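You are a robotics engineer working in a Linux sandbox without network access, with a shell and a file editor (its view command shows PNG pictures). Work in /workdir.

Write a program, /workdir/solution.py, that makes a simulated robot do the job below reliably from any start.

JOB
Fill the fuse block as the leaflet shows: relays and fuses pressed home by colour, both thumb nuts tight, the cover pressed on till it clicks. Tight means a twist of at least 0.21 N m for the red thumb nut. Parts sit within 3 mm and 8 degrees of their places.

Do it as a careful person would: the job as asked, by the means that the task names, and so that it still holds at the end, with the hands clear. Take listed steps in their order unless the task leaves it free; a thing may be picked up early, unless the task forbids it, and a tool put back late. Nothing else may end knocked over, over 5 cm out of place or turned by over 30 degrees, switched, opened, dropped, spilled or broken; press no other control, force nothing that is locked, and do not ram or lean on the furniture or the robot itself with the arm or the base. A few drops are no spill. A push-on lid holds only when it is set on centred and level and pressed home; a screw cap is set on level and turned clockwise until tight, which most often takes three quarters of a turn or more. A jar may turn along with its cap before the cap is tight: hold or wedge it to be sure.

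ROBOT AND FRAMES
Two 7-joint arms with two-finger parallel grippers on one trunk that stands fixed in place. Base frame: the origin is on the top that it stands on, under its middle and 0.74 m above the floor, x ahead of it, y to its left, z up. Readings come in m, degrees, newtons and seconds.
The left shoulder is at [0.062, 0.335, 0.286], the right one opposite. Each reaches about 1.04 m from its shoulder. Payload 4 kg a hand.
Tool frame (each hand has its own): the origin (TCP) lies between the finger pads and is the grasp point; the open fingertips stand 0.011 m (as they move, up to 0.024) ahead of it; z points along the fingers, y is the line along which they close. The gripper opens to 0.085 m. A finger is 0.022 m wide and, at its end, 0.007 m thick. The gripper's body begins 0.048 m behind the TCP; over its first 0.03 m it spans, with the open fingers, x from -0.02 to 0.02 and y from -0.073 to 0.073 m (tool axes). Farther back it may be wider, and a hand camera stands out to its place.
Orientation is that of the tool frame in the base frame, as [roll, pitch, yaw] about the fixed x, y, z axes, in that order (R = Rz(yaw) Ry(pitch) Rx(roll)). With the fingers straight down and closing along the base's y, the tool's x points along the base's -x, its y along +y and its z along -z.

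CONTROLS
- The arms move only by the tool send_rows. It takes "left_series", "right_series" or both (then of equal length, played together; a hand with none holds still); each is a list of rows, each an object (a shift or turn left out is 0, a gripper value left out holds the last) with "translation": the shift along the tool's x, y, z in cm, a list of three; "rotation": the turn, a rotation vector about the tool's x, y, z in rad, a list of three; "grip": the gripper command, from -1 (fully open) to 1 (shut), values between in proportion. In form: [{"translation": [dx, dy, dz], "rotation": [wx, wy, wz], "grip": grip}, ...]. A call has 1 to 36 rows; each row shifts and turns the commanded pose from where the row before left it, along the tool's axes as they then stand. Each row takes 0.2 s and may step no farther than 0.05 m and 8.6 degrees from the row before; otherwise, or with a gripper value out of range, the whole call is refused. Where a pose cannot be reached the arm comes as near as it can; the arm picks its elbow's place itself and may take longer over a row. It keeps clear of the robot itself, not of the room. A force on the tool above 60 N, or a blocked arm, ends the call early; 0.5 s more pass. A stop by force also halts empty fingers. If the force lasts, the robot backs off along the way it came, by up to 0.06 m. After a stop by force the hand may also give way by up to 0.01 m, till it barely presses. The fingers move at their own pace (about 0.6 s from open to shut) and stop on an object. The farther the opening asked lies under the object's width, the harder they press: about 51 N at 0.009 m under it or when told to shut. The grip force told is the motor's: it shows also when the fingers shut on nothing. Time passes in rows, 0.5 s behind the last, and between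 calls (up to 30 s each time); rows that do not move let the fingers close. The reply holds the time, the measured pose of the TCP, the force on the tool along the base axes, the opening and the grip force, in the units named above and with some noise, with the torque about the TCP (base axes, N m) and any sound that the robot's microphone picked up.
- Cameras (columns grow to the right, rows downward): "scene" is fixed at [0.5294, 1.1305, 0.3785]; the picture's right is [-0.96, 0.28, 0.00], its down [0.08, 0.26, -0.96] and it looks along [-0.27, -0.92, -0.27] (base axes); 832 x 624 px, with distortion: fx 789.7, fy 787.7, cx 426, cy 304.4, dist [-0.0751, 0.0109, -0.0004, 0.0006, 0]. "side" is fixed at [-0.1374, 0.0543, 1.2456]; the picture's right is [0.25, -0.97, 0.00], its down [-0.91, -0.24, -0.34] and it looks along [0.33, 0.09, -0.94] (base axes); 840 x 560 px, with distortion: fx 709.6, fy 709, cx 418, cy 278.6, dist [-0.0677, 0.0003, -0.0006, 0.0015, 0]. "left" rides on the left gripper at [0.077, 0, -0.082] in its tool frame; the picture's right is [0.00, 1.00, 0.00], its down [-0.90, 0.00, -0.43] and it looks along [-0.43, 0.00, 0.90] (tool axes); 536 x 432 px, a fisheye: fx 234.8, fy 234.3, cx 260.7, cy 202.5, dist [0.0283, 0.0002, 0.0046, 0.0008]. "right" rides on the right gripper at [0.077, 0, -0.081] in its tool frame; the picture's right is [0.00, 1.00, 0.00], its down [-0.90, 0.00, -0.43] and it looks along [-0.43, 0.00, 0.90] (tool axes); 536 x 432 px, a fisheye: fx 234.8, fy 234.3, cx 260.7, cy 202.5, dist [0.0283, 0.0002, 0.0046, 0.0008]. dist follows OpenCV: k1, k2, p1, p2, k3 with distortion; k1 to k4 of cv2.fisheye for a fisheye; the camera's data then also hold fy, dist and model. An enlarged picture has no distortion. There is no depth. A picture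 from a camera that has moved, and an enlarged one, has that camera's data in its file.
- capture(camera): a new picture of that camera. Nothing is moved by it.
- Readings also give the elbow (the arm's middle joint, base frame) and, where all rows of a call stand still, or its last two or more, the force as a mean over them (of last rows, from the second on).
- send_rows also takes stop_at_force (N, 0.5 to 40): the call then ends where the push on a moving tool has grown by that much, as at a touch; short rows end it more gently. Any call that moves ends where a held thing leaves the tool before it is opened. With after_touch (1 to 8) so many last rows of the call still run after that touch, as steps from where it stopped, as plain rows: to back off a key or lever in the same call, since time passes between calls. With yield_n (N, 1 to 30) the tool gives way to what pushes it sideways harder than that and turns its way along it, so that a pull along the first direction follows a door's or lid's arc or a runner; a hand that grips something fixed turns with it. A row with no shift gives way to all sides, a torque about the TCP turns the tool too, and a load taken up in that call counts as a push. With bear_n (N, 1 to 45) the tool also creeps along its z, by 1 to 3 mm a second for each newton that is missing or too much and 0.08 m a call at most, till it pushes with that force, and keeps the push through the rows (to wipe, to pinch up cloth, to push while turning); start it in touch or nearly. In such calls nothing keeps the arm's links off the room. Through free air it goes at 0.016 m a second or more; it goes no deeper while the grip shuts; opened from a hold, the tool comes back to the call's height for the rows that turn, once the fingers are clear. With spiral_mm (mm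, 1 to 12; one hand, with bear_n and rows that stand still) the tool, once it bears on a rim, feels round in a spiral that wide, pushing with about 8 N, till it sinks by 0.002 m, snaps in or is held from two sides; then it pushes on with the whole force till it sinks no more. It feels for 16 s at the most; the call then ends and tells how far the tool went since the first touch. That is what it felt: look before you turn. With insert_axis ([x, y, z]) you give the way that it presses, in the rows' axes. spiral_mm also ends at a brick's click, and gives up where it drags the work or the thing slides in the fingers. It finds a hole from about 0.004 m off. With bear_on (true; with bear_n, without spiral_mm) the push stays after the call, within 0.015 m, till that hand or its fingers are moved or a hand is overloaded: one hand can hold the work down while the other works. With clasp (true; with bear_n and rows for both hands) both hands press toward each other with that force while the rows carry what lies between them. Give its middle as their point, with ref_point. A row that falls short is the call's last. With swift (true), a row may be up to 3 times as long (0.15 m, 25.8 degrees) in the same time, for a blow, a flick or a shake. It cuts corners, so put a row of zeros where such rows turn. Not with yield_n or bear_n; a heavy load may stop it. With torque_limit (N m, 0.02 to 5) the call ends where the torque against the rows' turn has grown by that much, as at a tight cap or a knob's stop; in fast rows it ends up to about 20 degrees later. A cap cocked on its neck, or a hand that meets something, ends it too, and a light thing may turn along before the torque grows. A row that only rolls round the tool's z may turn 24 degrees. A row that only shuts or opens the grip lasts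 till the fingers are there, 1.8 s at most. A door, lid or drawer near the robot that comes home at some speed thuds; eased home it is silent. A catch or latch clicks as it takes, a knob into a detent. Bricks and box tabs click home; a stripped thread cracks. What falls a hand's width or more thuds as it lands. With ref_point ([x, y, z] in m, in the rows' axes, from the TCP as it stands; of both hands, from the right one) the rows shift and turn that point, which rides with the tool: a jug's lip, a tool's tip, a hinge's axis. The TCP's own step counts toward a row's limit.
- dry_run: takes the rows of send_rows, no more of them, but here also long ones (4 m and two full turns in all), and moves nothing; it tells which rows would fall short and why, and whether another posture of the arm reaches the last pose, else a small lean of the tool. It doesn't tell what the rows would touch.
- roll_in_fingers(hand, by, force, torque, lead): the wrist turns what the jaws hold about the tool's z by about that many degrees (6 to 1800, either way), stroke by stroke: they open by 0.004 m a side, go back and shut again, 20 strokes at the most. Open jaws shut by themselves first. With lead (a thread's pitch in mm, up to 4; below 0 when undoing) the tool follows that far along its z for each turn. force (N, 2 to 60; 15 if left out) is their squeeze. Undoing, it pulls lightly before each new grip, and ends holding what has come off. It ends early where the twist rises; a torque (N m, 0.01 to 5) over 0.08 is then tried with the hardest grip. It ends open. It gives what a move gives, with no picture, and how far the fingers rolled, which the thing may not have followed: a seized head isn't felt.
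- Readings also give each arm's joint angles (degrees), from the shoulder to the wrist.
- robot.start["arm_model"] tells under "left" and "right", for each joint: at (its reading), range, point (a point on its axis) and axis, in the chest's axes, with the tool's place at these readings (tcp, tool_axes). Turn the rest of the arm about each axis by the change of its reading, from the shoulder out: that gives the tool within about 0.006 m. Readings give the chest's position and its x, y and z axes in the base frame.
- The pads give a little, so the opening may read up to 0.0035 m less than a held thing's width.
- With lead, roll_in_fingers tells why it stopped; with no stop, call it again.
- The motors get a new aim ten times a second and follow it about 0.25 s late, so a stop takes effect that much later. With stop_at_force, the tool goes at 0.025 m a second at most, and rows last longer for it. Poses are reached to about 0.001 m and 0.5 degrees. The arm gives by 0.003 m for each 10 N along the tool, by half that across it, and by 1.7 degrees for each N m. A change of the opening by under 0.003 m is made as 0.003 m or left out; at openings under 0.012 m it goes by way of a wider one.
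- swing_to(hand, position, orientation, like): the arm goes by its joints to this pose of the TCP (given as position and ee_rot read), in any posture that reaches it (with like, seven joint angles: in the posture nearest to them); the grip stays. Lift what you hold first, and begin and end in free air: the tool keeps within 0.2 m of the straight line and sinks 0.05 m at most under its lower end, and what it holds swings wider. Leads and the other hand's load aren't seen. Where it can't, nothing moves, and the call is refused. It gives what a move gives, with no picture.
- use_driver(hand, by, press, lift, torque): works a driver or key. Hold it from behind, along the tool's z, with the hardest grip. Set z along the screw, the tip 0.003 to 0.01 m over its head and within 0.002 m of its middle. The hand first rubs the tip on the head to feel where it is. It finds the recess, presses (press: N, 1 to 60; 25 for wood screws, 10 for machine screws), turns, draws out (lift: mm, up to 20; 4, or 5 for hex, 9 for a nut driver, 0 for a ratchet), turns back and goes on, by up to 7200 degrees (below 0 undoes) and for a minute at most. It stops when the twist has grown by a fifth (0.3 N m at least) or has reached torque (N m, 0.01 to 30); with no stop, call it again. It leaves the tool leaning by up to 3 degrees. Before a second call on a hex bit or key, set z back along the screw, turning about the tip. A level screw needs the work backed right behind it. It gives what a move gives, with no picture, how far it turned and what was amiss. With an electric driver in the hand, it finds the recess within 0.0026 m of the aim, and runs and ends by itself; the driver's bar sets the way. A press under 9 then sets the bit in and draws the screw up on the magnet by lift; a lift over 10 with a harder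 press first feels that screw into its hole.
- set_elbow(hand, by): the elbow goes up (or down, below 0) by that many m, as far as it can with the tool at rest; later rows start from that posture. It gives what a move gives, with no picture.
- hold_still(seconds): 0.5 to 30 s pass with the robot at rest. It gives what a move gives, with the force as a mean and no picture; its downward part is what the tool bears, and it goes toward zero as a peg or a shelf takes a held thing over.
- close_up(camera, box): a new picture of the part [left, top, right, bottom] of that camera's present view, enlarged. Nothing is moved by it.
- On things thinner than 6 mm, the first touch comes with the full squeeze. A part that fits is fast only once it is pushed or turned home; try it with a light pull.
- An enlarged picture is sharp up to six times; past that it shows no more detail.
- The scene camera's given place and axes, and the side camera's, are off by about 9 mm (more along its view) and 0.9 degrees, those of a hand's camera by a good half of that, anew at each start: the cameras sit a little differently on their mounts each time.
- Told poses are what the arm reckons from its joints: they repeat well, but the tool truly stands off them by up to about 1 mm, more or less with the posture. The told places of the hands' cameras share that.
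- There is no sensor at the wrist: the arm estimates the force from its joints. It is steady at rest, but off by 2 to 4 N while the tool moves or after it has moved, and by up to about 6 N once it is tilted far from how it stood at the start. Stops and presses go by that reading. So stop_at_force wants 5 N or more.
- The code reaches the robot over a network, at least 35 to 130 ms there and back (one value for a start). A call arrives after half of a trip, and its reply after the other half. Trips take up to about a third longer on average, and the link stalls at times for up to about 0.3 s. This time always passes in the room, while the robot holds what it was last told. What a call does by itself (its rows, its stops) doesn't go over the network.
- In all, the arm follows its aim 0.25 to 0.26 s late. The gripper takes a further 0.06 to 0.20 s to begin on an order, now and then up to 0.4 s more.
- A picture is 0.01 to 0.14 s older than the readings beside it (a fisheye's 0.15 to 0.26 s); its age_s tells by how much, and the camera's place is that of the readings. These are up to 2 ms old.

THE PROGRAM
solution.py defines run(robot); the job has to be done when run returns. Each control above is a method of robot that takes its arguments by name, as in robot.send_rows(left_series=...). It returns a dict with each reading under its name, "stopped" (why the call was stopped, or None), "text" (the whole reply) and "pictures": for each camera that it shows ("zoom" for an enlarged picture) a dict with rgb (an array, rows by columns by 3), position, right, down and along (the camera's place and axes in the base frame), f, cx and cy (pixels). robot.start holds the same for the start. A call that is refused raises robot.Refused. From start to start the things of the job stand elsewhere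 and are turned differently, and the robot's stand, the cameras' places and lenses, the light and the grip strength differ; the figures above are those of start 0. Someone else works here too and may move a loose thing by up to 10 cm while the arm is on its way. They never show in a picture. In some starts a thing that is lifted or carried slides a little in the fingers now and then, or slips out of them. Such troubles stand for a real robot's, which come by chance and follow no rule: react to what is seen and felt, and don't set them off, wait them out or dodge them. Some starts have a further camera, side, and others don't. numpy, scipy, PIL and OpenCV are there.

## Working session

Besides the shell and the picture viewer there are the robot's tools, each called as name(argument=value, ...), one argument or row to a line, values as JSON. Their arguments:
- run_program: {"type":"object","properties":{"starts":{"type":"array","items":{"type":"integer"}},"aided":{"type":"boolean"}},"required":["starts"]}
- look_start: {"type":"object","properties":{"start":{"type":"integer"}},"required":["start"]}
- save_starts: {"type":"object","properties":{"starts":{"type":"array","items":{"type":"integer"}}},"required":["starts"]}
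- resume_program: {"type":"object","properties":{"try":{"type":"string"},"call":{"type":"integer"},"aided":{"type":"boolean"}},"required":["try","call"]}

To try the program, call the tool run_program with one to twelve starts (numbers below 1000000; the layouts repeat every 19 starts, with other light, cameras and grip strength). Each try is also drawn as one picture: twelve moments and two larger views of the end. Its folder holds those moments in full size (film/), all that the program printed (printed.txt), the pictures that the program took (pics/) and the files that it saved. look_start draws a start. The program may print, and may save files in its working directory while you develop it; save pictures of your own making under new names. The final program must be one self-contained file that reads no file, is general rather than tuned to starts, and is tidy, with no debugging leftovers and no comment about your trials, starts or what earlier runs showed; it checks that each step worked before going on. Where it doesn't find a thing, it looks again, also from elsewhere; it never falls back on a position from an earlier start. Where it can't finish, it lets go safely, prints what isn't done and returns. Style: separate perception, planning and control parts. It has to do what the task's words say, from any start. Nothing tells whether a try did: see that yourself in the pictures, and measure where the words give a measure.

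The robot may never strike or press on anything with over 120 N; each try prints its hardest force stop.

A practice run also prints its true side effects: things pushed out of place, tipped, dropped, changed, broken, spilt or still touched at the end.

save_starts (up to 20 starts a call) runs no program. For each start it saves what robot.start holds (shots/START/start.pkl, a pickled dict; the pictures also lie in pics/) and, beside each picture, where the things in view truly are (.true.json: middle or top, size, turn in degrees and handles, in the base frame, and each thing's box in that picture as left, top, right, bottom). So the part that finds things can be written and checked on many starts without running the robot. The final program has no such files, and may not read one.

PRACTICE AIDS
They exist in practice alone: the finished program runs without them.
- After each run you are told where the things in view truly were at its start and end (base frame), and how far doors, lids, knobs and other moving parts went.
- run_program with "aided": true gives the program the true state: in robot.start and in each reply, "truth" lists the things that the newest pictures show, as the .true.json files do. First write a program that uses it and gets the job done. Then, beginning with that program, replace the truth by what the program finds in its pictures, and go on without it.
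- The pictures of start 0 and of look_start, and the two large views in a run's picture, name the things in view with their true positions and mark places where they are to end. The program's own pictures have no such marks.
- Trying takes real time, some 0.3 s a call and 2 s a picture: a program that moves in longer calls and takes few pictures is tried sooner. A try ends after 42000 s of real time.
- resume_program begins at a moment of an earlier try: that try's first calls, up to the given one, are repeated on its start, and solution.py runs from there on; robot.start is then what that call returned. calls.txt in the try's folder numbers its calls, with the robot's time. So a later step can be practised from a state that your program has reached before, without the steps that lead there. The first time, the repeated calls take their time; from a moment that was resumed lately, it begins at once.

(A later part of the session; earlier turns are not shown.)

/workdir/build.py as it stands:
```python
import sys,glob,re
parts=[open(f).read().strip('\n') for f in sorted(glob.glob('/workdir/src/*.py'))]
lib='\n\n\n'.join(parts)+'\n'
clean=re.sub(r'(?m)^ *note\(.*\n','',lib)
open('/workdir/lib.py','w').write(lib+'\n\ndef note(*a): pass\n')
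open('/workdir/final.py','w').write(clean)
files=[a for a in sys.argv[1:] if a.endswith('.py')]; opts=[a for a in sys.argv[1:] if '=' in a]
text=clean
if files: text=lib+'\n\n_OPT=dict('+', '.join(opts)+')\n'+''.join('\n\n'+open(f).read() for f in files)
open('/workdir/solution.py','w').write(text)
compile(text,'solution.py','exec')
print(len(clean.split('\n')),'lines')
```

View /tmp/v.png

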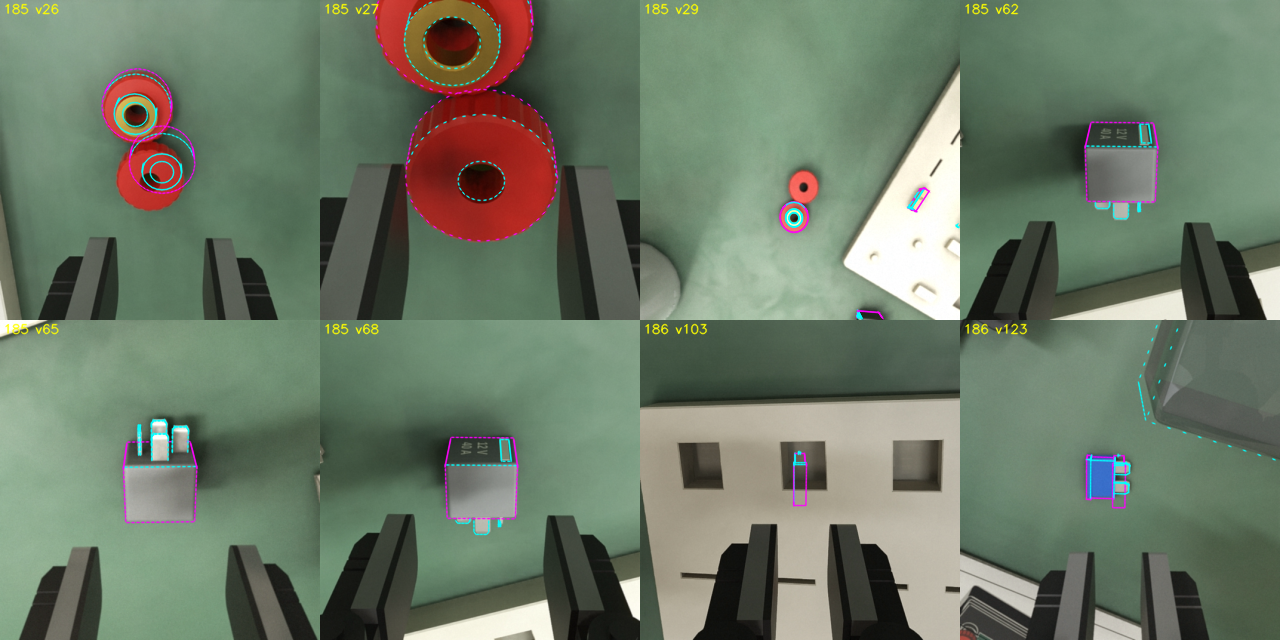

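```bash
cd /workdir && python build.py && wc -l solution.py && ls
```

```text
2766 lines
2765 solution.py
bak
base.py
build.py
cal14.npy
dev
dim.py
dump.py
dv.py
ed.py
final.py
kin.py
kin2.py
lg
lib.py
meas.py
mont.py
old
pics
py
runs
scenes
shots
showv.py
solution.py
src
start0
sweep.py
v
```

```bash
cd /workdir && cat src/72_handling.py
```

```text
# ======================================================================================
# Control: taking parts up, passing them on and setting them down
# ======================================================================================

TOUCH = 14      # the force at which a careful approach stops
DRAGGING = 8    # the force with which a fingertip presses on a part that it drags
STEADYING = 40  # and on the tray, to hold it down
PULLING = 19    # the force with which a wedged part is drawn out


class Handler:
    """Brings a part into a hand, in a grip with which it can be fitted."""

    def __init__(self, scene, planner, mover, surveyor):
        self.scene, self.planner, self.mover, self.surveyor = scene, planner, mover, surveyor

    def fetch(self, seat):
        """Returns the arm that then holds the part for a seat."""
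        for _ in range(4):
            pick = self.approach(seat)
            if pick.purpose == 'drag':
                self.drag(pick)
                continue
            self.take_up(pick)
            if pick.purpose == 'fit':
                return pick.arm
            if pick.purpose == 'pass':
                self.hand_over(pick.arm, seat)
                return pick.arm.partner
            self.set_down(pick.arm, seat)
        raise Setback('the part does not come to lie where it can be gripped')

    def approach(self, seat):
        """Hover over a part for the seat until a close look agrees with the plan."""
        for _ in range(4):
            if not self.scene.loose_for(seat):
                raise Setback('the part has been lost from sight')
            pick = self.planner.pick_for(seat)
            if pick is None:
                self.surveyor.look_again(self.scene.loose_for(seat)[0])
                raise Setback('the fingers find no room at the part')
            arm, planned = pick.arm, pick.pose
            arm.grip(pick.grip.opening)
            self.mover.go(stance(arm, pick.drawn_back(HOVER)))
            arm.settle()
            self.surveyor.take_in(close_look(arm, pick.part, 0.13), pick.part)
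            if pick.part not in self.scene.loose_for(seat):
                raise Setback('the part is not where it seemed to be')
            pick = self.planner.adjusted(pick, planned)
            if pick and is_near(pick.pose, planned):
                return pick
        raise Setback('the part does not lie as it seemed to')

    def drag(self, pick):
        """Press on a part with the shut fingers, draw it into the open and look where it has come to."""
        arm, (way, _) = pick.arm, self.planner.drag_way(pick, self.planner.drag_ways(pick.part))
        if way is None:
            raise Setback(f'there is no way to drag the {pick.part} clear')
        with arm.reaching_in(pick.way_out):
            arm.slide(pick.drawn_back(12 * MM), 0.02)
            arm.slide(pick.pose, 4 * MM, rest=1, stop_at_force=TOUCH)
            pressing = arm.chain.sag(arm.joints, -DRAGGING * UP) @ shift(z=-0.5 * MM) @ pick.pose
            arm.follow([pressing] * 2 + straight(pressing, frame(way) @ pressing, 4 * MM))
        pick.part.pose, pick.part.views = frame(way) @ pick.part.pose, []
        arm.grip(0.04)
        self.surveyor.take_in(close_look(arm, pick.part, 0.13), pick.part)

    def take_up(self, pick):
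        arm, part, planned = pick.arm, pick.part, pick.pose
        with arm.reaching_in(pick.way_out):
            arm.slide(pick.drawn_back(25 * MM), 0.02, rest=2)
            if refit(part, close_look(arm, part, 0.06), self.scene, closely=True) is False:
                self.scene.loose.remove(part)
                raise Setback(f'the {part} is no longer where it was')
            pick = self.planner.adjusted(pick, planned) or pick
            if not is_near(pick.pose, planned):
                raise Setback(f'the {part} does not lie as it seemed to')
            self.scene.loose.remove(part)
            self.close_in(arm, pick.drawn_back(12 * MM), part, pick.grip)
            if self.scene.is_wedged(part):
                self.pull_free(pick)
        check_hold(arm)

    def pull_free(self, pick):
        """Ease a gripped part out of the tray with a steady pull; let go if it does not come."""
        arm = pick.arm
        try:
            with self.holding_tray(pick):
                start, joints = arm.aim, arm.joints
                for _ in range(120):
                    arm.push_down(start, joints, -PULLING)
                    note('   pull', (arm.pose - start)[:3, 3] / MM, arm.read('force'), arm.opening, arm.partner.read('force'))
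                    check_hold(arm)
                    if (arm.pose - start)[2, 3] > pick.part.kind.engage + 5 * MM:
                        break
                arm.slide(pick.drawn_back(30 * MM), 4 * MM, rest=2)
        except Setback:
            arm.follow(straight(arm.aim, pick.drawn_back(5 * MM), 3 * MM), stop_at_force=TOUCH)
            arm.let_go(pick.grip.opening)
            raise

    @contextlib.contextmanager
    def holding_tray(self, pick):
        """Meanwhile the other hand holds the tray down beside a pick."""
        arm, (pose, _) = pick.arm.partner, self.planner.steadying(pick)
        if pose is None:
            raise Setback('the other hand finds no room to hold the tray down')
        arm.grip(0)
        self.mover.go(stance(arm, backed(pose, HOVER)), alone=False)
        with arm.reaching_in(-pose[:3, 2]):
            arm.slide(backed(pose, 12 * MM), 0.02)
            arm.slide(pose, 4 * MM, rest=1, stop_at_force=TOUCH)
            arm.push_down(pose, arm.joints, STEADYING)
            yield

    @staticmethod
    def close_in(arm, standoff, part, grip):
        """Go from a pose just short of a part to a grip on it, and shut the jaws."""
        arm.slide(standoff, 7 * MM)
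        arm.slide(part.pose @ grip.pose, 4 * MM, rest=1, stop_at_force=TOUCH)
        arm.grip(0)
        note('shut', arm.side, 'w %.1f for %.1f' % (arm.opening / MM, grip.width / MM))
        width = np.clip(arm.opening, part.kind.size.min(), grip.width) if grip.rough else grip.width
        if abs(arm.opening - width) > 2.5 * MM:
            arm.grip(max(grip.opening, arm.opening + 4 * MM))
            raise Setback(f'the {arm.side} hand did not get hold of the {part}')
        arm.load, arm.load_width = replace(part, pose=invert(arm.pose) @ part.pose, views=[]), width
        arm.load.pose = between_pads(arm.load)

    def hand_over(self, giver, seat):
        taker, ways = giver.partner, self.planner.fitting_ways(seat)[giver.partner]
        for _ in range(3):
            offer, grip = self.planner.meeting(giver, giver.load_grip, ways)
            self.mover.go(stance(giver, offer @ giver.load_grip.pose))
            check_hold(giver)
            taker.grip(grip.opening)
            planned = giver.load_in_place.pose @ grip.pose
            self.mover.go(stance(taker, backed(planned, HOVER)), alone=False)
            taker.settle()
            measure_load(giver, (giver, taker))
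            with taker.reaching_in(-planned[:3, 2]):
                if self.take_over(giver, ways, planned):
                    return check_hold(taker)
        raise Setback('the hands do not come together')

    def take_over(self, giver, ways, planned):
        """Tells whether the other hand took the part from a hand, with its tool near a planned pose."""
        taker = giver.partner
        for last_look in (False, True):
            part, grip = giver.load_in_place, self.planner.taking(giver, ways, planned)
            if grip is None:
                return False
            if not last_look:
                taker.slide(backed(part.pose @ grip.pose, 25 * MM), 0.02, rest=2)
                measure_load(giver, (giver, taker))
        self.close_in(taker, backed(part.pose @ grip.pose, 10 * MM), part, grip)
        giver.let_go(giver.load_grip.opening)
        giver.withdraw(-giver.aim[:3, 2], HOVER)
        return True

    def inspect(self, arm):
        """Show the part in a hand to the other one's camera, to learn just how it lies in the fingers."""
        showing, looking = self.planner.showing(arm)
        self.mover.go(stance(arm, showing))
        check_hold(arm)
        self.mover.go(stance(arm.partner, looking), alone=False)
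        arm.partner.settle()
        measure_load(arm, (arm, arm.partner))

    def set_down(self, arm, seat):
        """Lay the part in a hand on the bare bench, and look how it has come to rest."""
        place = self.planner.resting_place(arm, seat)
        self.mover.go(stance(arm, place.drawn_back(HOVER)))
        check_hold(arm)
        with arm.reaching_in(place.way_out):
            arm.slide(place.drawn_back(15 * MM), 0.02)
            arm.follow(straight(arm.aim, place.pose, 3 * MM), stop_at_force=TOUCH)
            arm.let_go(place.grip.opening)
        self.scene.loose.append(place.part)
        self.surveyor.take_in(close_look(arm, place.part, 0.13), place.part)


def is_near(pose, planned):
    distance, angle = gap_between(pose, planned)
    return distance < 8 * MM and angle < 15


def check_hold(arm):
    if not arm.holding:
        raise Setback(f'the {arm.load} has slipped out of the {arm.side} hand')


def close_look(arm, part, width):
    """A view of a part's body, at least that wide."""
    return arm.close_view(part.middle, max(width, 2.6 * min(part.kind.shape.radius, 0.09)))


def measure_load(arm, onlookers, width=0.06):
    """Look with the cameras of some arms how a part lies in a hand.

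    Returns the last view, and whether the part still lay as it was thought to.
    """
    check_hold(arm)
    part = arm.load_in_place
    views = [close_look(onlooker, part, width) for onlooker in onlookers]
    pose, quality = fit_held(part, arm.pose, views)
    note('measure_load', arm.side, len(views), 'moved', (carry(invert(arm.pose), replace(part, pose=pose).middle) - arm.load.middle) / MM, 'ang %.1f q %.2f' % (gap_between(pose, part.pose)[1], quality))
    if quality < 0.5 and len(views) > 1:
        raise Setback(f'it is not to be seen how the {part} lies in the fingers')
    if part.kind is RELAY:
        pose = first_of(stripe_turned(replace(part, pose=pose), views[-1]), pose)
    moved = np.linalg.norm(carry(pose, part.kind.shape.middle) - part.middle)
    if quality > 0.5:
        arm.load.pose = invert(arm.pose) @ pose
    return views[-1], quality > 0.5 and moved < 1.6 * MM and gap_between(pose, part.pose)[1] < 5
```

```bash
cd /workdir && cat src/38_parts.py
```

```text
# ======================================================================================
# Perception: the small parts
# ======================================================================================

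# For each colour: its range of hues and its least saturation.
HUES = {'red': (-15, 13, 0.3), 'orange': (13, 33, 0.4), 'beige': (33, 45, 0.18), 'yellow': (45, 66, 0.33),
        'green': (108, 149, 0.36), 'teal': (149, 180, 0.33), 'blue': (200, 245, 0.25)}
NEUTRAL = ('black', 'grey')
GOOD_MATCH = 0.72   # the quality below which other ways to lie are tried


def hsv_of(colours):
    """Hue, saturation and value. Glare gives beige the hue of yellow, so these two are told apart by saturation as well."""
    hue, saturation, value = np.moveaxis(cv2.cvtColor(colours, cv2.COLOR_RGB2HSV), -1, 0)
    sandy = np.where(hue + 60 * saturation > 72, np.mean(HUES['yellow'][:2]), np.mean(HUES['beige'][:2]))
    return np.where((hue > 36) & (hue < HUES['yellow'][1]), sandy, hue), saturation, value


class Palette:
    """Where a close view shows each colour."""

    def __init__(self, view):
        per_mm = view.scale(view.on_level(view.size / 2, 0.02)) * MM
        self.view, self.per_mm = view, per_mm
        self.image = cv2.GaussianBlur(view.colours, (0, 0), max(0.8, 0.35 * per_mm))
        hue, saturation, self.value = hsv_of(self.image)
        bench = self.value[greenness(self.image) > 0.06]
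        self.bench_value = (np.median(bench) if len(bench) > 0.1 * self.value.size
                            else np.percentile(self.value, 75) / 1.7)
        self.masks = {name: ((hue - low) % 360 < high - low) & (saturation > least) & (self.value > 55)
                      for name, (low, high, least) in HUES.items()}
        self.masks['beige'] &= self.value > 0.95 * self.bench_value
        for name, mask in self.masks.items():
            solid = cv2.morphologyEx(np.uint8(mask), cv2.MORPH_OPEN, round_kernel(0.3 * per_mm))
            self.masks[name] = cv2.morphologyEx(solid, cv2.MORPH_CLOSE, round_kernel(1.5 * per_mm)) > 0
        self.masks.update(dict.fromkeys(NEUTRAL, saturation * self.value < 0.1 * self.value + 5))
        self.plain = cv2.morphologyEx(self.image, cv2.MORPH_OPEN, round_kernel(2.6 * per_mm))    # without lettering

    def blob_centre(self, colour, taken):
        """The middle of the thickest spot of a colour, or None."""
        mask = np.uint8(self.masks[colour] & ~taken)
        depth = cv2.distanceTransform(mask, cv2.DIST_L2, 3)
        if depth.max() < 1.7 * self.per_mm:
            return None
        peak = np.unravel_index(depth.argmax(), depth.shape)
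        labels = cv2.connectedComponents(np.uint8(depth > 0.8 * self.per_mm))[1]
        pixels, centre = np.argwhere(labels == labels[peak]), np.array(peak)
        for _ in range(3):
            centre = pixels[np.linalg.norm(pixels - centre, axis=1) < 19 * self.per_mm].mean(0)
        return centre[::-1], labels == labels[peak]

    def colourless_spots(self, taken):
        """Even faces and whole patches of about a relay's size: their middles, each with the share of its height."""
        plain = cv2.GaussianBlur(np.log(self.plain + 30), (0, 0), 0.5 * self.per_mm)
        steps = cv2.morphologyEx(plain, cv2.MORPH_GRADIENT, round_kernel(0.7 * self.per_mm)).max(2)
        free = np.uint8(self.masks['grey'] & ~taken)
        patches = cv2.morphologyEx(free, cv2.MORPH_CLOSE, round_kernel(4 * self.per_mm))
        for mask, radius, share in ((free * (steps < 0.07), 12, 1.0), (patches, 17, 0.5)):
            depth = cv2.distanceTransform(mask, cv2.DIST_L2, 5)
            peaks = (depth == cv2.dilate(depth, round_kernel(9 * self.per_mm))) & (np.abs(depth / self.per_mm - radius) < 5.5)
            middles = cv2.connectedComponentsWithStats(cv2.dilate(np.uint8(peaks), round_kernel(3 * self.per_mm)))[3][1:]
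            yield from ((middle, share) for middle in middles)

    def silhouette(self, part):
        """A window round a part's body, and the masks of its inside and its surroundings there."""
        mask = np.uint8(self.view.cover(solids_of([part.body], 'body')))
        left, top, width, height = cv2.boundingRect(mask)
        margin = int(4 * self.per_mm)
        window = np.s_[max(top - margin, 0):top + height + margin, max(left - margin, 0):left + width + margin]
        inward, outward = (cv2.distanceTransform(m, cv2.DIST_L2, 3) / self.per_mm for m in (mask[window], 1 - mask[window]))
        return window, inward > 0.9, (outward > 1.2) & (outward < 3)

    def colour_of(self, part):
        """Which of its kind's colours a part has, lettering and sheen aside; or None."""
        window, inside, _ = self.silhouette(part)
        pixels = self.image[window][inside]
        chroma = np.ptp(pixels, axis=1)
        hue, saturation, _ = np.ravel(hsv_of(pixels[chroma >= np.median(chroma)].mean(0)[None, None]))
        if saturation < 0.17:
            return self.shade_of(part) if part.kind is RELAY else None
        misses = {name: abs((hue - (low + high) / 2 + 180) % 360 - 180) - (high - low) / 2
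                  for name, (low, high, least) in HUES.items() if name in part.kind.colours and saturation > least - 0.05}
        return min(misses, key=misses.get) if min(misses.values(), default=np.inf) < 8 else None

    def fill(self, part, ignored):
        """The share of a part's outline that has its colour, less that of the ground around it."""
        window, inside, around = self.silhouette(part)
        inside, plain = inside & ~ignored[window], self.plain[window]
        if not inside.any():
            return 0.0
        fitting = alike = self.masks[part.colour][window] & ~ignored[window]
        if part.colour in NEUTRAL:
            tone = np.percentile(plain[inside], 65, 0)
            fitting = fitting & (plain.max(2) < 1.25 * tone.max() + 10)
            alike = fitting & (np.abs(plain - tone).max(2) < 0.04 * tone.max() + 2)
        return fitting[inside].mean() - alike[around].mean()

    def shade_of(self, part):
        """Black or grey, by a part's uppermost face in this view and the earlier ones, as a sheen may mislead one."""
        axis = np.abs(part.pose[2, :3]).argmax()
        height = np.sign(part.pose[2, axis]) * part.kind.size[axis] / 2
        face = part.kind.shape.middle + np.insert((np.argwhere(np.ones((11, 11))) - 5) * 2 * MM, axis, height, axis=1)
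        part.tones.append(np.percentile(pick_pixels(self.value, self.view.project(carry(part.pose, face))), 35) / self.bench_value)
        return NEUTRAL[int(np.median(part.tones) > 0.97)]


def stripe_turned(part, view):
    """A relay's pose, turned about its axis so that its stripe is where the view shows it; or None."""
    length, width, offset = RELAY_STRIPE
    spots = np.array([(x, offset + y, 25) for x in np.linspace(-0.45, 0.45, 15) * length
                      for y in (-0.2 * width, 0.2 * width)]) * MM
    if unit(view.eye - part.middle) @ part.pose[:3, 2] < 0.35:
        return None
    poses = [part.pose @ turn('z', angle) for angle in (0, 90, 180, 270)]
    whiteness = [np.percentile(pick_pixels(view.rgb, view.project(carry(pose, spots))).min(1), 25) for pose in poses]
    second, first = np.argsort(whiteness)[-2:]
    return poses[first] if whiteness[first] > whiteness[second] + 12 else None


class PartFinder:
    """Finds the parts that one close view shows, apart from those that are known already."""
    RESTING = (4, 4, 0.7, 2.5, 2.5, 10)     # how far a guess may be off, in mm and degrees
    PROPPED = (5, 5, 6, 20, 20, 15)
    STANDING = (1.5, 1.5, 0.7, 2, 2, 3)

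    def __init__(self, view, scene, known, kinds=LOOSE_KINDS):
        self.view, self.scene, self.kinds = view, scene, kinds
        self.palette = Palette(view)
        self.blockers = [(BLOCK, scene.block), (TRAY, scene.tray), *(part.body for part in known)]
        self.covers = [part for part in known if part.kind is COVER]
        small = [part.body for part in known if part.kind is not COVER]
        self.taken = (view.cover(solids_of(small + view.hands + [(STUDS, scene.block)]), 1.2 * self.palette.per_mm)
                      | view.cover(solids_of(scene.fixtures), -6 * self.palette.per_mm))

    def open_slots(self):
        """The places of the block's slots that are to be seen, so that no part lies in front of them."""
        return carry(self.scene.block, SLOTS[match_slots(self.view, self.scene.block, 3 * MM)[0]])

    def search(self, thorough=False):
        found = [part for kind, place in TRAY_PLACES if (part := self.standing_at(kind, self.scene.tray @ place))]
        for colour in HUES:
            tried = np.zeros_like(self.taken)
            for _ in range(8):
                spot = self.palette.blob_centre(colour, self.taken | tried)
                if spot is None:
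                    break
                part = self.explain(spot[0], colour, 0.5)
                if part:
                    found.append(part)
                else:
                    tried |= cv2.dilate(np.uint8(spot[1]), round_kernel(self.palette.per_mm)) > 0
        dull = [(TRUNK, UPRIGHT), *(part.body for part in self.covers)] + [(BLOCK, self.scene.block)] * (not thorough)
        tray = self.view.cover(solids_of([(TRAY, self.scene.tray)]))
        pale = tray & (self.palette.plain.max(2) > 0.87 * np.median(self.palette.value[tray])) if tray.any() else tray
        for pixel, share in self.palette.colourless_spots(self.taken | pale | self.view.cover(solids_of(dull))):
            part = None if self.taken[int(pixel[1]), int(pixel[0])] else self.explain(pixel, 'grey', share)
            if part:
                found.append(part)
        return found

    def standing_at(self, kind, pose):
        """The part that stands in one of the tray's places, or None."""
        pixels = self.view.project(carry(pose, kind.shape.body_corners))
        if kind not in self.kinds or not self.view.holds(pixels, 4).all():
            return None
        pose = fit_pose(kind.shape, pose, [self.view], self.STANDING, self.blockers, reaches=(2, 1.5, 1, 0.6))
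        match = agreement(kind.shape, pose, [self.view], self.blockers)
        part = Part(kind, None, pose, match.quality, [self.view])
        window, inside, _ = self.palette.silhouette(part)
        if match.quality < 0.5 or match.in_sight < 0.5 or self.taken[window][inside].mean() > 0.5:
            return None
        part.colour = self.palette.colour_of(part)
        return self.accept(part) if part.colour and (kind is not RELAY or stripe_turned(part, self.view) is not None) else None

    def ground(self, pixel, above):
        """The height of what a thing lies on, if a point that far above it is seen at the pixel."""
        tops = [(COVER.shape.solids[1], cover.pose) for cover in self.covers]
        for solid, pose in (*tops, (BLOCK.solids[0], self.scene.block), (TRAY.solids[0], self.scene.tray)):
            top = solid.rings[1]
            x, y, _ = carry(invert(pose), self.view.on_level(pixel, top[0, 2] + above))
            if top[0, 0] < x < top[2, 0] and top[0, 1] < y < top[2, 1]:
                return top[0, 2]
        return 0.0

    def guesses(self, pixel, colour, share, leaning):
        """Each way to lie or to lean of each kind of that colour, slid onto the picture's edges."""
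        for kind in (kind for kind in self.kinds if colour in kind.colours):
            for attitude in kind.leanings if leaning else kind.attitudes:
                heights = carry(attitude, kind.shape.body_corners)[:, 2]
                above = heights.min() + share * np.ptp(heights)
                ground = self.ground(pixel, above)
                x, y, _ = self.view.on_level(pixel, ground + above)
                sunk = [(TRAY, self.scene.tray)] if lowest([(kind.shape, attitude)]) < -MM else []
                if not sunk or abs(ground - TRAY_TOP) < MM:
                    pose, gain = slide_onto_edges(kind.shape, shift(x, y, ground) @ attitude, self.view, 5 * MM, sunk)
                    yield gain, Part(kind, colour, pose)

    def shortlist(self, pixel, colour, share, leaning=False):
        """The best few guesses for a spot, with some of each kind and each way up."""
        guesses = [part for gain, part in sorted(self.guesses(pixel, colour, share, leaning), key=lambda g: -g[0]) if gain > 0]
        groups = {}
        for part in guesses[:40]:
            if self.palette.fill(part, self.taken) > 0.35:
                groups.setdefault((part.kind, round(part.pose[2, 2])), []).append(part)
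        return [part for (_, up), group in groups.items() for part in group[:1 if up and not leaning else 3]]

    def explain(self, pixel, colour, share):
        """The part that best explains a spot which lies at that share of its height, or None."""
        shortlist = self.shortlist(pixel, colour, share)
        results = [self.judge(part, self.RESTING) for part in shortlist]
        if not results or max(results, key=lambda r: r[0])[1].quality < GOOD_MATCH:
            results += [self.judge(part, self.PROPPED, 0.85) for part in shortlist]
            if self.ground(pixel, 10 * MM) == DECK:
                leaning = [self.judge(part, self.PROPPED, 0.85) for part in self.shortlist(pixel, colour, share, leaning=True)]
                results += [(score, part) for score, part in leaning if part.quality > GOOD_MATCH]
        results = [(score, part) for score, part in results if score > 0]
        return self.accept(max(results, key=lambda r: r[0])[1]) if results else None

    def accept(self, part):
        if part.colour not in NEUTRAL:
            part.colour = self.palette.colour_of(part) or part.colour
        elif not part.tones:
            part.colour = self.palette.shade_of(part)
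        if part.kind is RELAY and part.pose[2, 2] > 0.7:
            part.pose = first_of(stripe_turned(part, self.view), part.pose)
        self.taken |= self.view.cover(solids_of([part.body]), 1.2 * self.palette.per_mm)
        self.blockers.append(part.body)
        return part

    def judge(self, guess, spread, trust=1.0):
        shape, views = guess.kind.shape, [self.view]
        pose = fit_pose(shape, guess.pose, views, spread, self.blockers, reaches=(2, 1.5, 1, 0.6))
        match = agreement(shape, pose, views, self.blockers)
        part = Part(guess.kind, guess.colour, pose, match.quality, views)
        fill = self.palette.fill(part, self.taken)
        whole = self.view.holds(self.view.project(carry(pose, shape.body_corners))).all()
        like_block = part.colour in NEUTRAL and room([part.body], self.blockers[:1]) < 10 * MM
        sound = (whole and match.quality > 0.58 + 0.12 * like_block and match.in_sight > 0.5 and fill > 0.6
                 and room([part.body], self.blockers[2:]) > -2 * MM and not sunk_into(shape, pose, self.scene.block)
                 and hidden(self.open_slots, self.view.eye, [part.body]).sum() < 2)
        if pose[2, 2] < -0.7 and part.kind is not NUT or abs(pose[2, 0]) > 0.7 and part.kind in (MAXI, BLADE):
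            trust *= 0.6    # it would hardly come to rest like that
        return trust * match.gain * fill * sound, part


def first_of(*poses):
    return next(pose for pose in poses if pose is not None)


def settled(part, eye, within=4):
    """A part's pose, levelled by up to some degrees and moved along the line of sight onto the top
    that it rests on; None if there is no such top."""
    pose, shape = part.pose, part.kind.shape
    axis = np.abs(pose[2, :3]).argmax()
    level = Rotation.align_vectors([UP], [pose[:3, axis] * np.sign(pose[2, axis])])[0]
    if level.magnitude() < np.radians(within):
        pose = frame(part.middle) @ frame(axes=level.as_matrix()) @ frame(-part.middle) @ pose
    low, body_low = (carry(pose, corners)[:, 2].min() for corners in (shape.corners, shape.body_corners))
    gaps = [low, low - TRAY_TOP, *(body_low - place[2, 3] for kind, place in TRAY_PLACES if kind is part.kind)]
    gap, sight = min(gaps, key=abs), eye - part.middle
    if abs(gap) > 3 * MM:
        return None
    return frame(-gap * sight / sight[2]) @ pose


def refit(part, view, scene, closely=False):
    """Match a loose part with a new view. Tells whether it is still there; None if the view can't tell."""
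    shape, blockers = part.kind.shape, scene.bodies(without=part)
    if Outline(shape, part.pose, view, [*blockers, *view.hands]).in_sight < 0.6:
        return None

    def fitted(start):
        pose = fit_pose(shape, start, [view], (2, 2, 0.3, 2.5, 2.5, 6), blockers)
        resting = settled(replace(part, pose=pose), view.eye)
        if resting is None:
            return fit_pose(shape, pose, [*part.views[-2:], view], PartFinder.PROPPED, blockers)
        return fit_pose(shape, resting, [view], (1, 1, 0.1, 0.6, 0.6, 3), blockers, reaches=(1, 0.7, 0.5))

    starts = [part.pose]
    if closely:
        away, level = unit((part.middle - view.eye) * [1, 1, 0]), first_of(settled(part, view.eye, 25), part.pose)
        starts += [frame(away * nudge * MM) @ level for nudge in (0, 2.5, -2.5)]
    pose, quality = best_of(shape, [fitted(start) for start in starts], [view], blockers)
    if closely and quality < GOOD_MATCH and part.kind is not COVER:
        others = [other for other in (*scene.loose, *scene.fitted.values()) if other is not part]
        rival = PartFinder(view, scene, others, [part.kind]).explain(view.project(part.middle), part.colour, 0.5)
        if rival and rival.quality > quality + 0.05:
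            pose, quality, part.views = rival.pose, rival.quality, []
    if quality < 0.55 or sunk_into(shape, pose, scene.block):
        return False
    part.pose, part.quality, part.views = pose, quality, [*part.views[-2:], view]
    return True


def sunk_into(shape, pose, block):
    """Whether a part's body would lie inside the bench or the block."""
    corners = carry(pose, shape.body_corners)
    return min(corners[:, 2].min(), BLOCK.distances(carry(invert(block), corners)).min()) < -3 * MM


def fit_held(part, tool, views):
    """The pose of a part between the pads of a hand at a pose, as some views show it, and its quality.

    One view cannot tell how far the part has slid along the line of sight.
    """
    shape, axes, doubt = part.kind.shape, tool[:3, :3], 1 if len(views) == 1 else 3
    sight = unit((part.middle - views[0].eye) @ axes * [1, 0, 1])
    across = np.cross(sight, [0, 1, 0])
    pivot = frame(part.middle, axes)
    for nudges, angles in (((0, 2, -2), (0,)), ((0, 3, -3, 6, -6), (0, 15, -15))):
        starts = [pivot @ frame((a * across + b * sight) * MM) @ turn('y', angle) @ invert(pivot) @ part.pose
                  for a, b, angle in itertools.product(nudges, nudges[:1 if len(views) == 1 else 3], angles)]
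        poses = [fit_pose(shape, start, views, (doubt, 0.7, doubt, 1, 4 * doubt, 1), axes=axes) for start in starts]
        pose, quality = best_of(shape, poses, views)
        if quality > 0.7:
            break
    return pose, quality


def between_pads(part):
    """A held part's pose in the tool's frame, squared up and centred as the shut jaws force it."""
    axes = part.pose[:3, :3]
    if part.kind is NUT:
        facing = np.array([0.0, 1.0, 0.0]) - axes[1, 2] * axes[:, 2]
    else:
        index = np.abs(axes[1]).argmax()
        facing = axes[:, index] * np.sign(axes[1, index])
    square = Rotation.align_vectors([[0, 1, 0]], [facing])[0].as_matrix()
    middle = carry(part.pose, np.mean(part.kind.shape.bounds, 0))
    return frame(middle * [1, 0, 1], square) @ frame(-middle) @ part.pose
```

```bash
cd /workdir && cat src/80_job.py; grep -n "def adjusted" -A32 src/44_grips.py; cat dev/colours.py
```

```text
# ======================================================================================
# The job
# ======================================================================================

POOR_DATA = (ArithmeticError, LookupError, ValueError, cv2.error)   # what a picture that shows too little may lead to


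class Job:
    """Fills the seats in the leaflet's order, trying each again after a setback."""
    ATTEMPTS = 6

    def __init__(self, robot):
        self.link = Link(robot)
        self.arms = left, right = Arm(self.link, 'left'), Arm(self.link, 'right')
        left.partner, right.partner = right, left
        self.scene = Scene([(TRUNK, UPRIGHT), *((ARM_BASE, shift(*arm.chain.shoulder[:2])) for arm in self.arms)])
        self.mover, self.planner = Mover(self.arms, self.scene), Planner(self.arms, self.scene)
        self.surveyor = Surveyor(self.arms, self.scene, self.mover)
        self.handler = Handler(self.scene, self.planner, self.mover, self.surveyor)
        self.fitter = Fitter(self.scene, self.planner, self.mover, self.handler)

    def do(self):
        if self.persist('survey', self.surveyor.begin):
            for _, step in itertools.groupby(SEATS, key=lambda seat: seat.kind):
                for seat in filter(self.is_due, list(step) * 2):
                    self.persist(str(seat), functools.partial(self.fill, seat))
                    self.persist(str(seat), functools.partial(self.empty_hands, seat))
        self.persist('hands', self.clear_hands)
        undone = [str(seat) for seat in SEATS if seat not in self.scene.fitted]
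        print('Not done: ' + ', '.join(undone) if undone else 'The fuse block is filled and covered.')

    def is_due(self, seat):
        return seat not in self.scene.fitted and all(other in self.scene.fitted for other in beneath(seat))

    def persist(self, label, step):
        """Tells whether a step worked out in one of its attempts."""
        for _ in range(self.ATTEMPTS):
            try:
                step()
                return True
            except (Setback, *POOR_DATA) as setback:
                note('TRACE', _tb.format_exc() if not isinstance(setback, Setback) else '')
                print(f'{label}: {setback}')
                self.surveyor.in_doubt = True
        return False

    def fill(self, seat):
        trouble_spot = self.link.busy.pose[:3, 3]
        self.empty_hands(seat)
        if self.surveyor.find(seat, trouble_spot):
            self.fitter.fill(seat)
        else:
            print(f'{seat}: no such part is to be seen')

    def empty_hands(self, seat):
        for arm in self.arms:
            if arm.holding:
                self.handler.set_down(arm, seat)
            arm.load = None

    def clear_hands(self):
        for arm in self.arms:
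            self.mover.go(arm.home)


def beneath(seat):
    """The seats that have to be filled before a seat can be."""
    return [other for other in SEATS[:SEATS.index(seat)] if seat.kind is COVER or seat.kind is NUT and other.kind is MAIN]


def run(robot):
    Job(robot).do()
255:    def adjusted(self, pick, pose):
256-        """A pick fitted anew to its part, as near as can be to a tool pose; None if it is no longer free."""
257-        picks = [replace(pick, grip=grip) for grip in self.grips_for(pick.purpose, pick.part) if grip.play == pick.grip.play]
258-        nearest = min(picks, key=lambda other: np.dot(gap_between(other.pose, pose), (1 / MM, 1)), default=None)
259-        return nearest if nearest and self.pick_cost(nearest) < np.inf else None
260-
261-    def pick_cost(self, pick):
262-        cost = self.posture_cost(pick.arm, pick.pose, pick.drawn_back(HOVER))
263-        if cost == np.inf:
264-            return cost
265-        cost += 40 * max(0.0, 0.7 - pick.part.quality)
266-        cost += self.crowding(pick.grip, pick.drawn_back, self.scene.bodies(without=pick.part), [pick.part.body])
267-        if cost < np.inf and self.scene.is_wedged(pick.part):
268-            return np.inf if pick.purpose == 'drag' else cost + self.steadying(pick)[1] / 2
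269-        return cost
270-
271-    def placing_cost(self, place):
272-        cost = self.posture_cost(place.arm, place.pose, place.drawn_back(HOVER))
273-        return cost if cost == np.inf else cost + self.crowding(place.grip, place.drawn_back, self.scene.bodies())
274-
275-    def lifting_pick(self, part, grips, limit, purpose='move'):
276-        """The best pick that just lifts a part, and its cost, if that is under a limit."""
277-        return cheapest([(grip.cost, Pick(arm, part, grip, purpose)) for grip in grips for arm in self.arms], self.pick_cost, limit)
278-
279-    def dragging_pick(self, part, grips, limit):
280-        """The best pick that drags a part into the open, and its cost, if that is under a limit."""
281-        ways = self.drag_ways(part)
282-        least = min((cost for cost, _ in ways), default=np.inf)
283-
284-        def rest_of_cost(pick):
285-            cost = self.pick_cost(pick)
286-            return cost if cost == np.inf else cost + self.drag_way(pick, ways)[1] - least
287-
from dv import *
import sys
rows=[]
runs=sorted(r for p in ('037','038','041','048','050') for r in glob.glob(f'runs/{p}_start*'))[int(sys.argv[1])::2]
for run in runs:
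    try: d=pickle.load(open(run+'/rec.pkl','rb'))
    except Exception as e: print(run,e); continue
    V=d['views']
    for i,r in enumerate(V[:-1]):
        if r['tag'] in('wide',) or not r['tag'].endswith(('search','approach','check_tray','set_down','take_up','locate')) or not r['truth']: continue
        T=r['truth']; T=T['things'] if isinstance(T,dict) else T; T=[t for t in T if 'centre' in t]
        parts=[mkpart(p) for p in V[i+1]['state']['loose']+ (r['state']['loose'] if r['tag'].endswith('take_up') else []) if p[0] in('blade fuse','maxi fuse')]
        if not parts or not T: continue
        v=mkview(d,i); P=None; done=set()
        for p in parts:
            if not v.holds(v.project(carry(p.pose,p.kind.shape.body_corners)),5).all(): continue
            t=min(T,key=lambda t:np.linalg.norm(p.middle-t['centre']))
            if np.linalg.norm(p.middle-t['centre'])>0.009 or p.kind.name not in t['name'] or tuple(t['centre']) in done: continue
            if Outline(p.kind.shape,p.pose,v,[*v.hands]).in_sight<0.6 or agreement(p.kind.shape,p.pose,[v],v.hands).quality<0.5: continue
            done.add(tuple(t['centre']))
            P=P or Palette(v); w,inside,_=P.silhouette(p); px=P.image[w][inside]
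            if len(px)<5: continue
            ch=np.ptp(px,axis=1); rgb=px[ch>=np.median(ch)].mean(0)
            rows.append(dict(run=run[5:],i=i,side=r['side'],tag=r['tag'].split('/')[-1],true=t['name'],said=P.colour_of(p),state=p.colour,rgb=rgb,raw=rgb/np.float32(v.gains),up=p.pose[2,2],bench=P.bench_value,gains=v.gains,
               benchrgb=np.median(P.image[greenness(P.image)>0.06],0) if (greenness(P.image)>0.06).any() else np.zeros(3)))
    del d,V
pickle.dump(rows,open(f'/tmp/col{sys.argv[1]}.pkl','wb')); print(len(rows))
```

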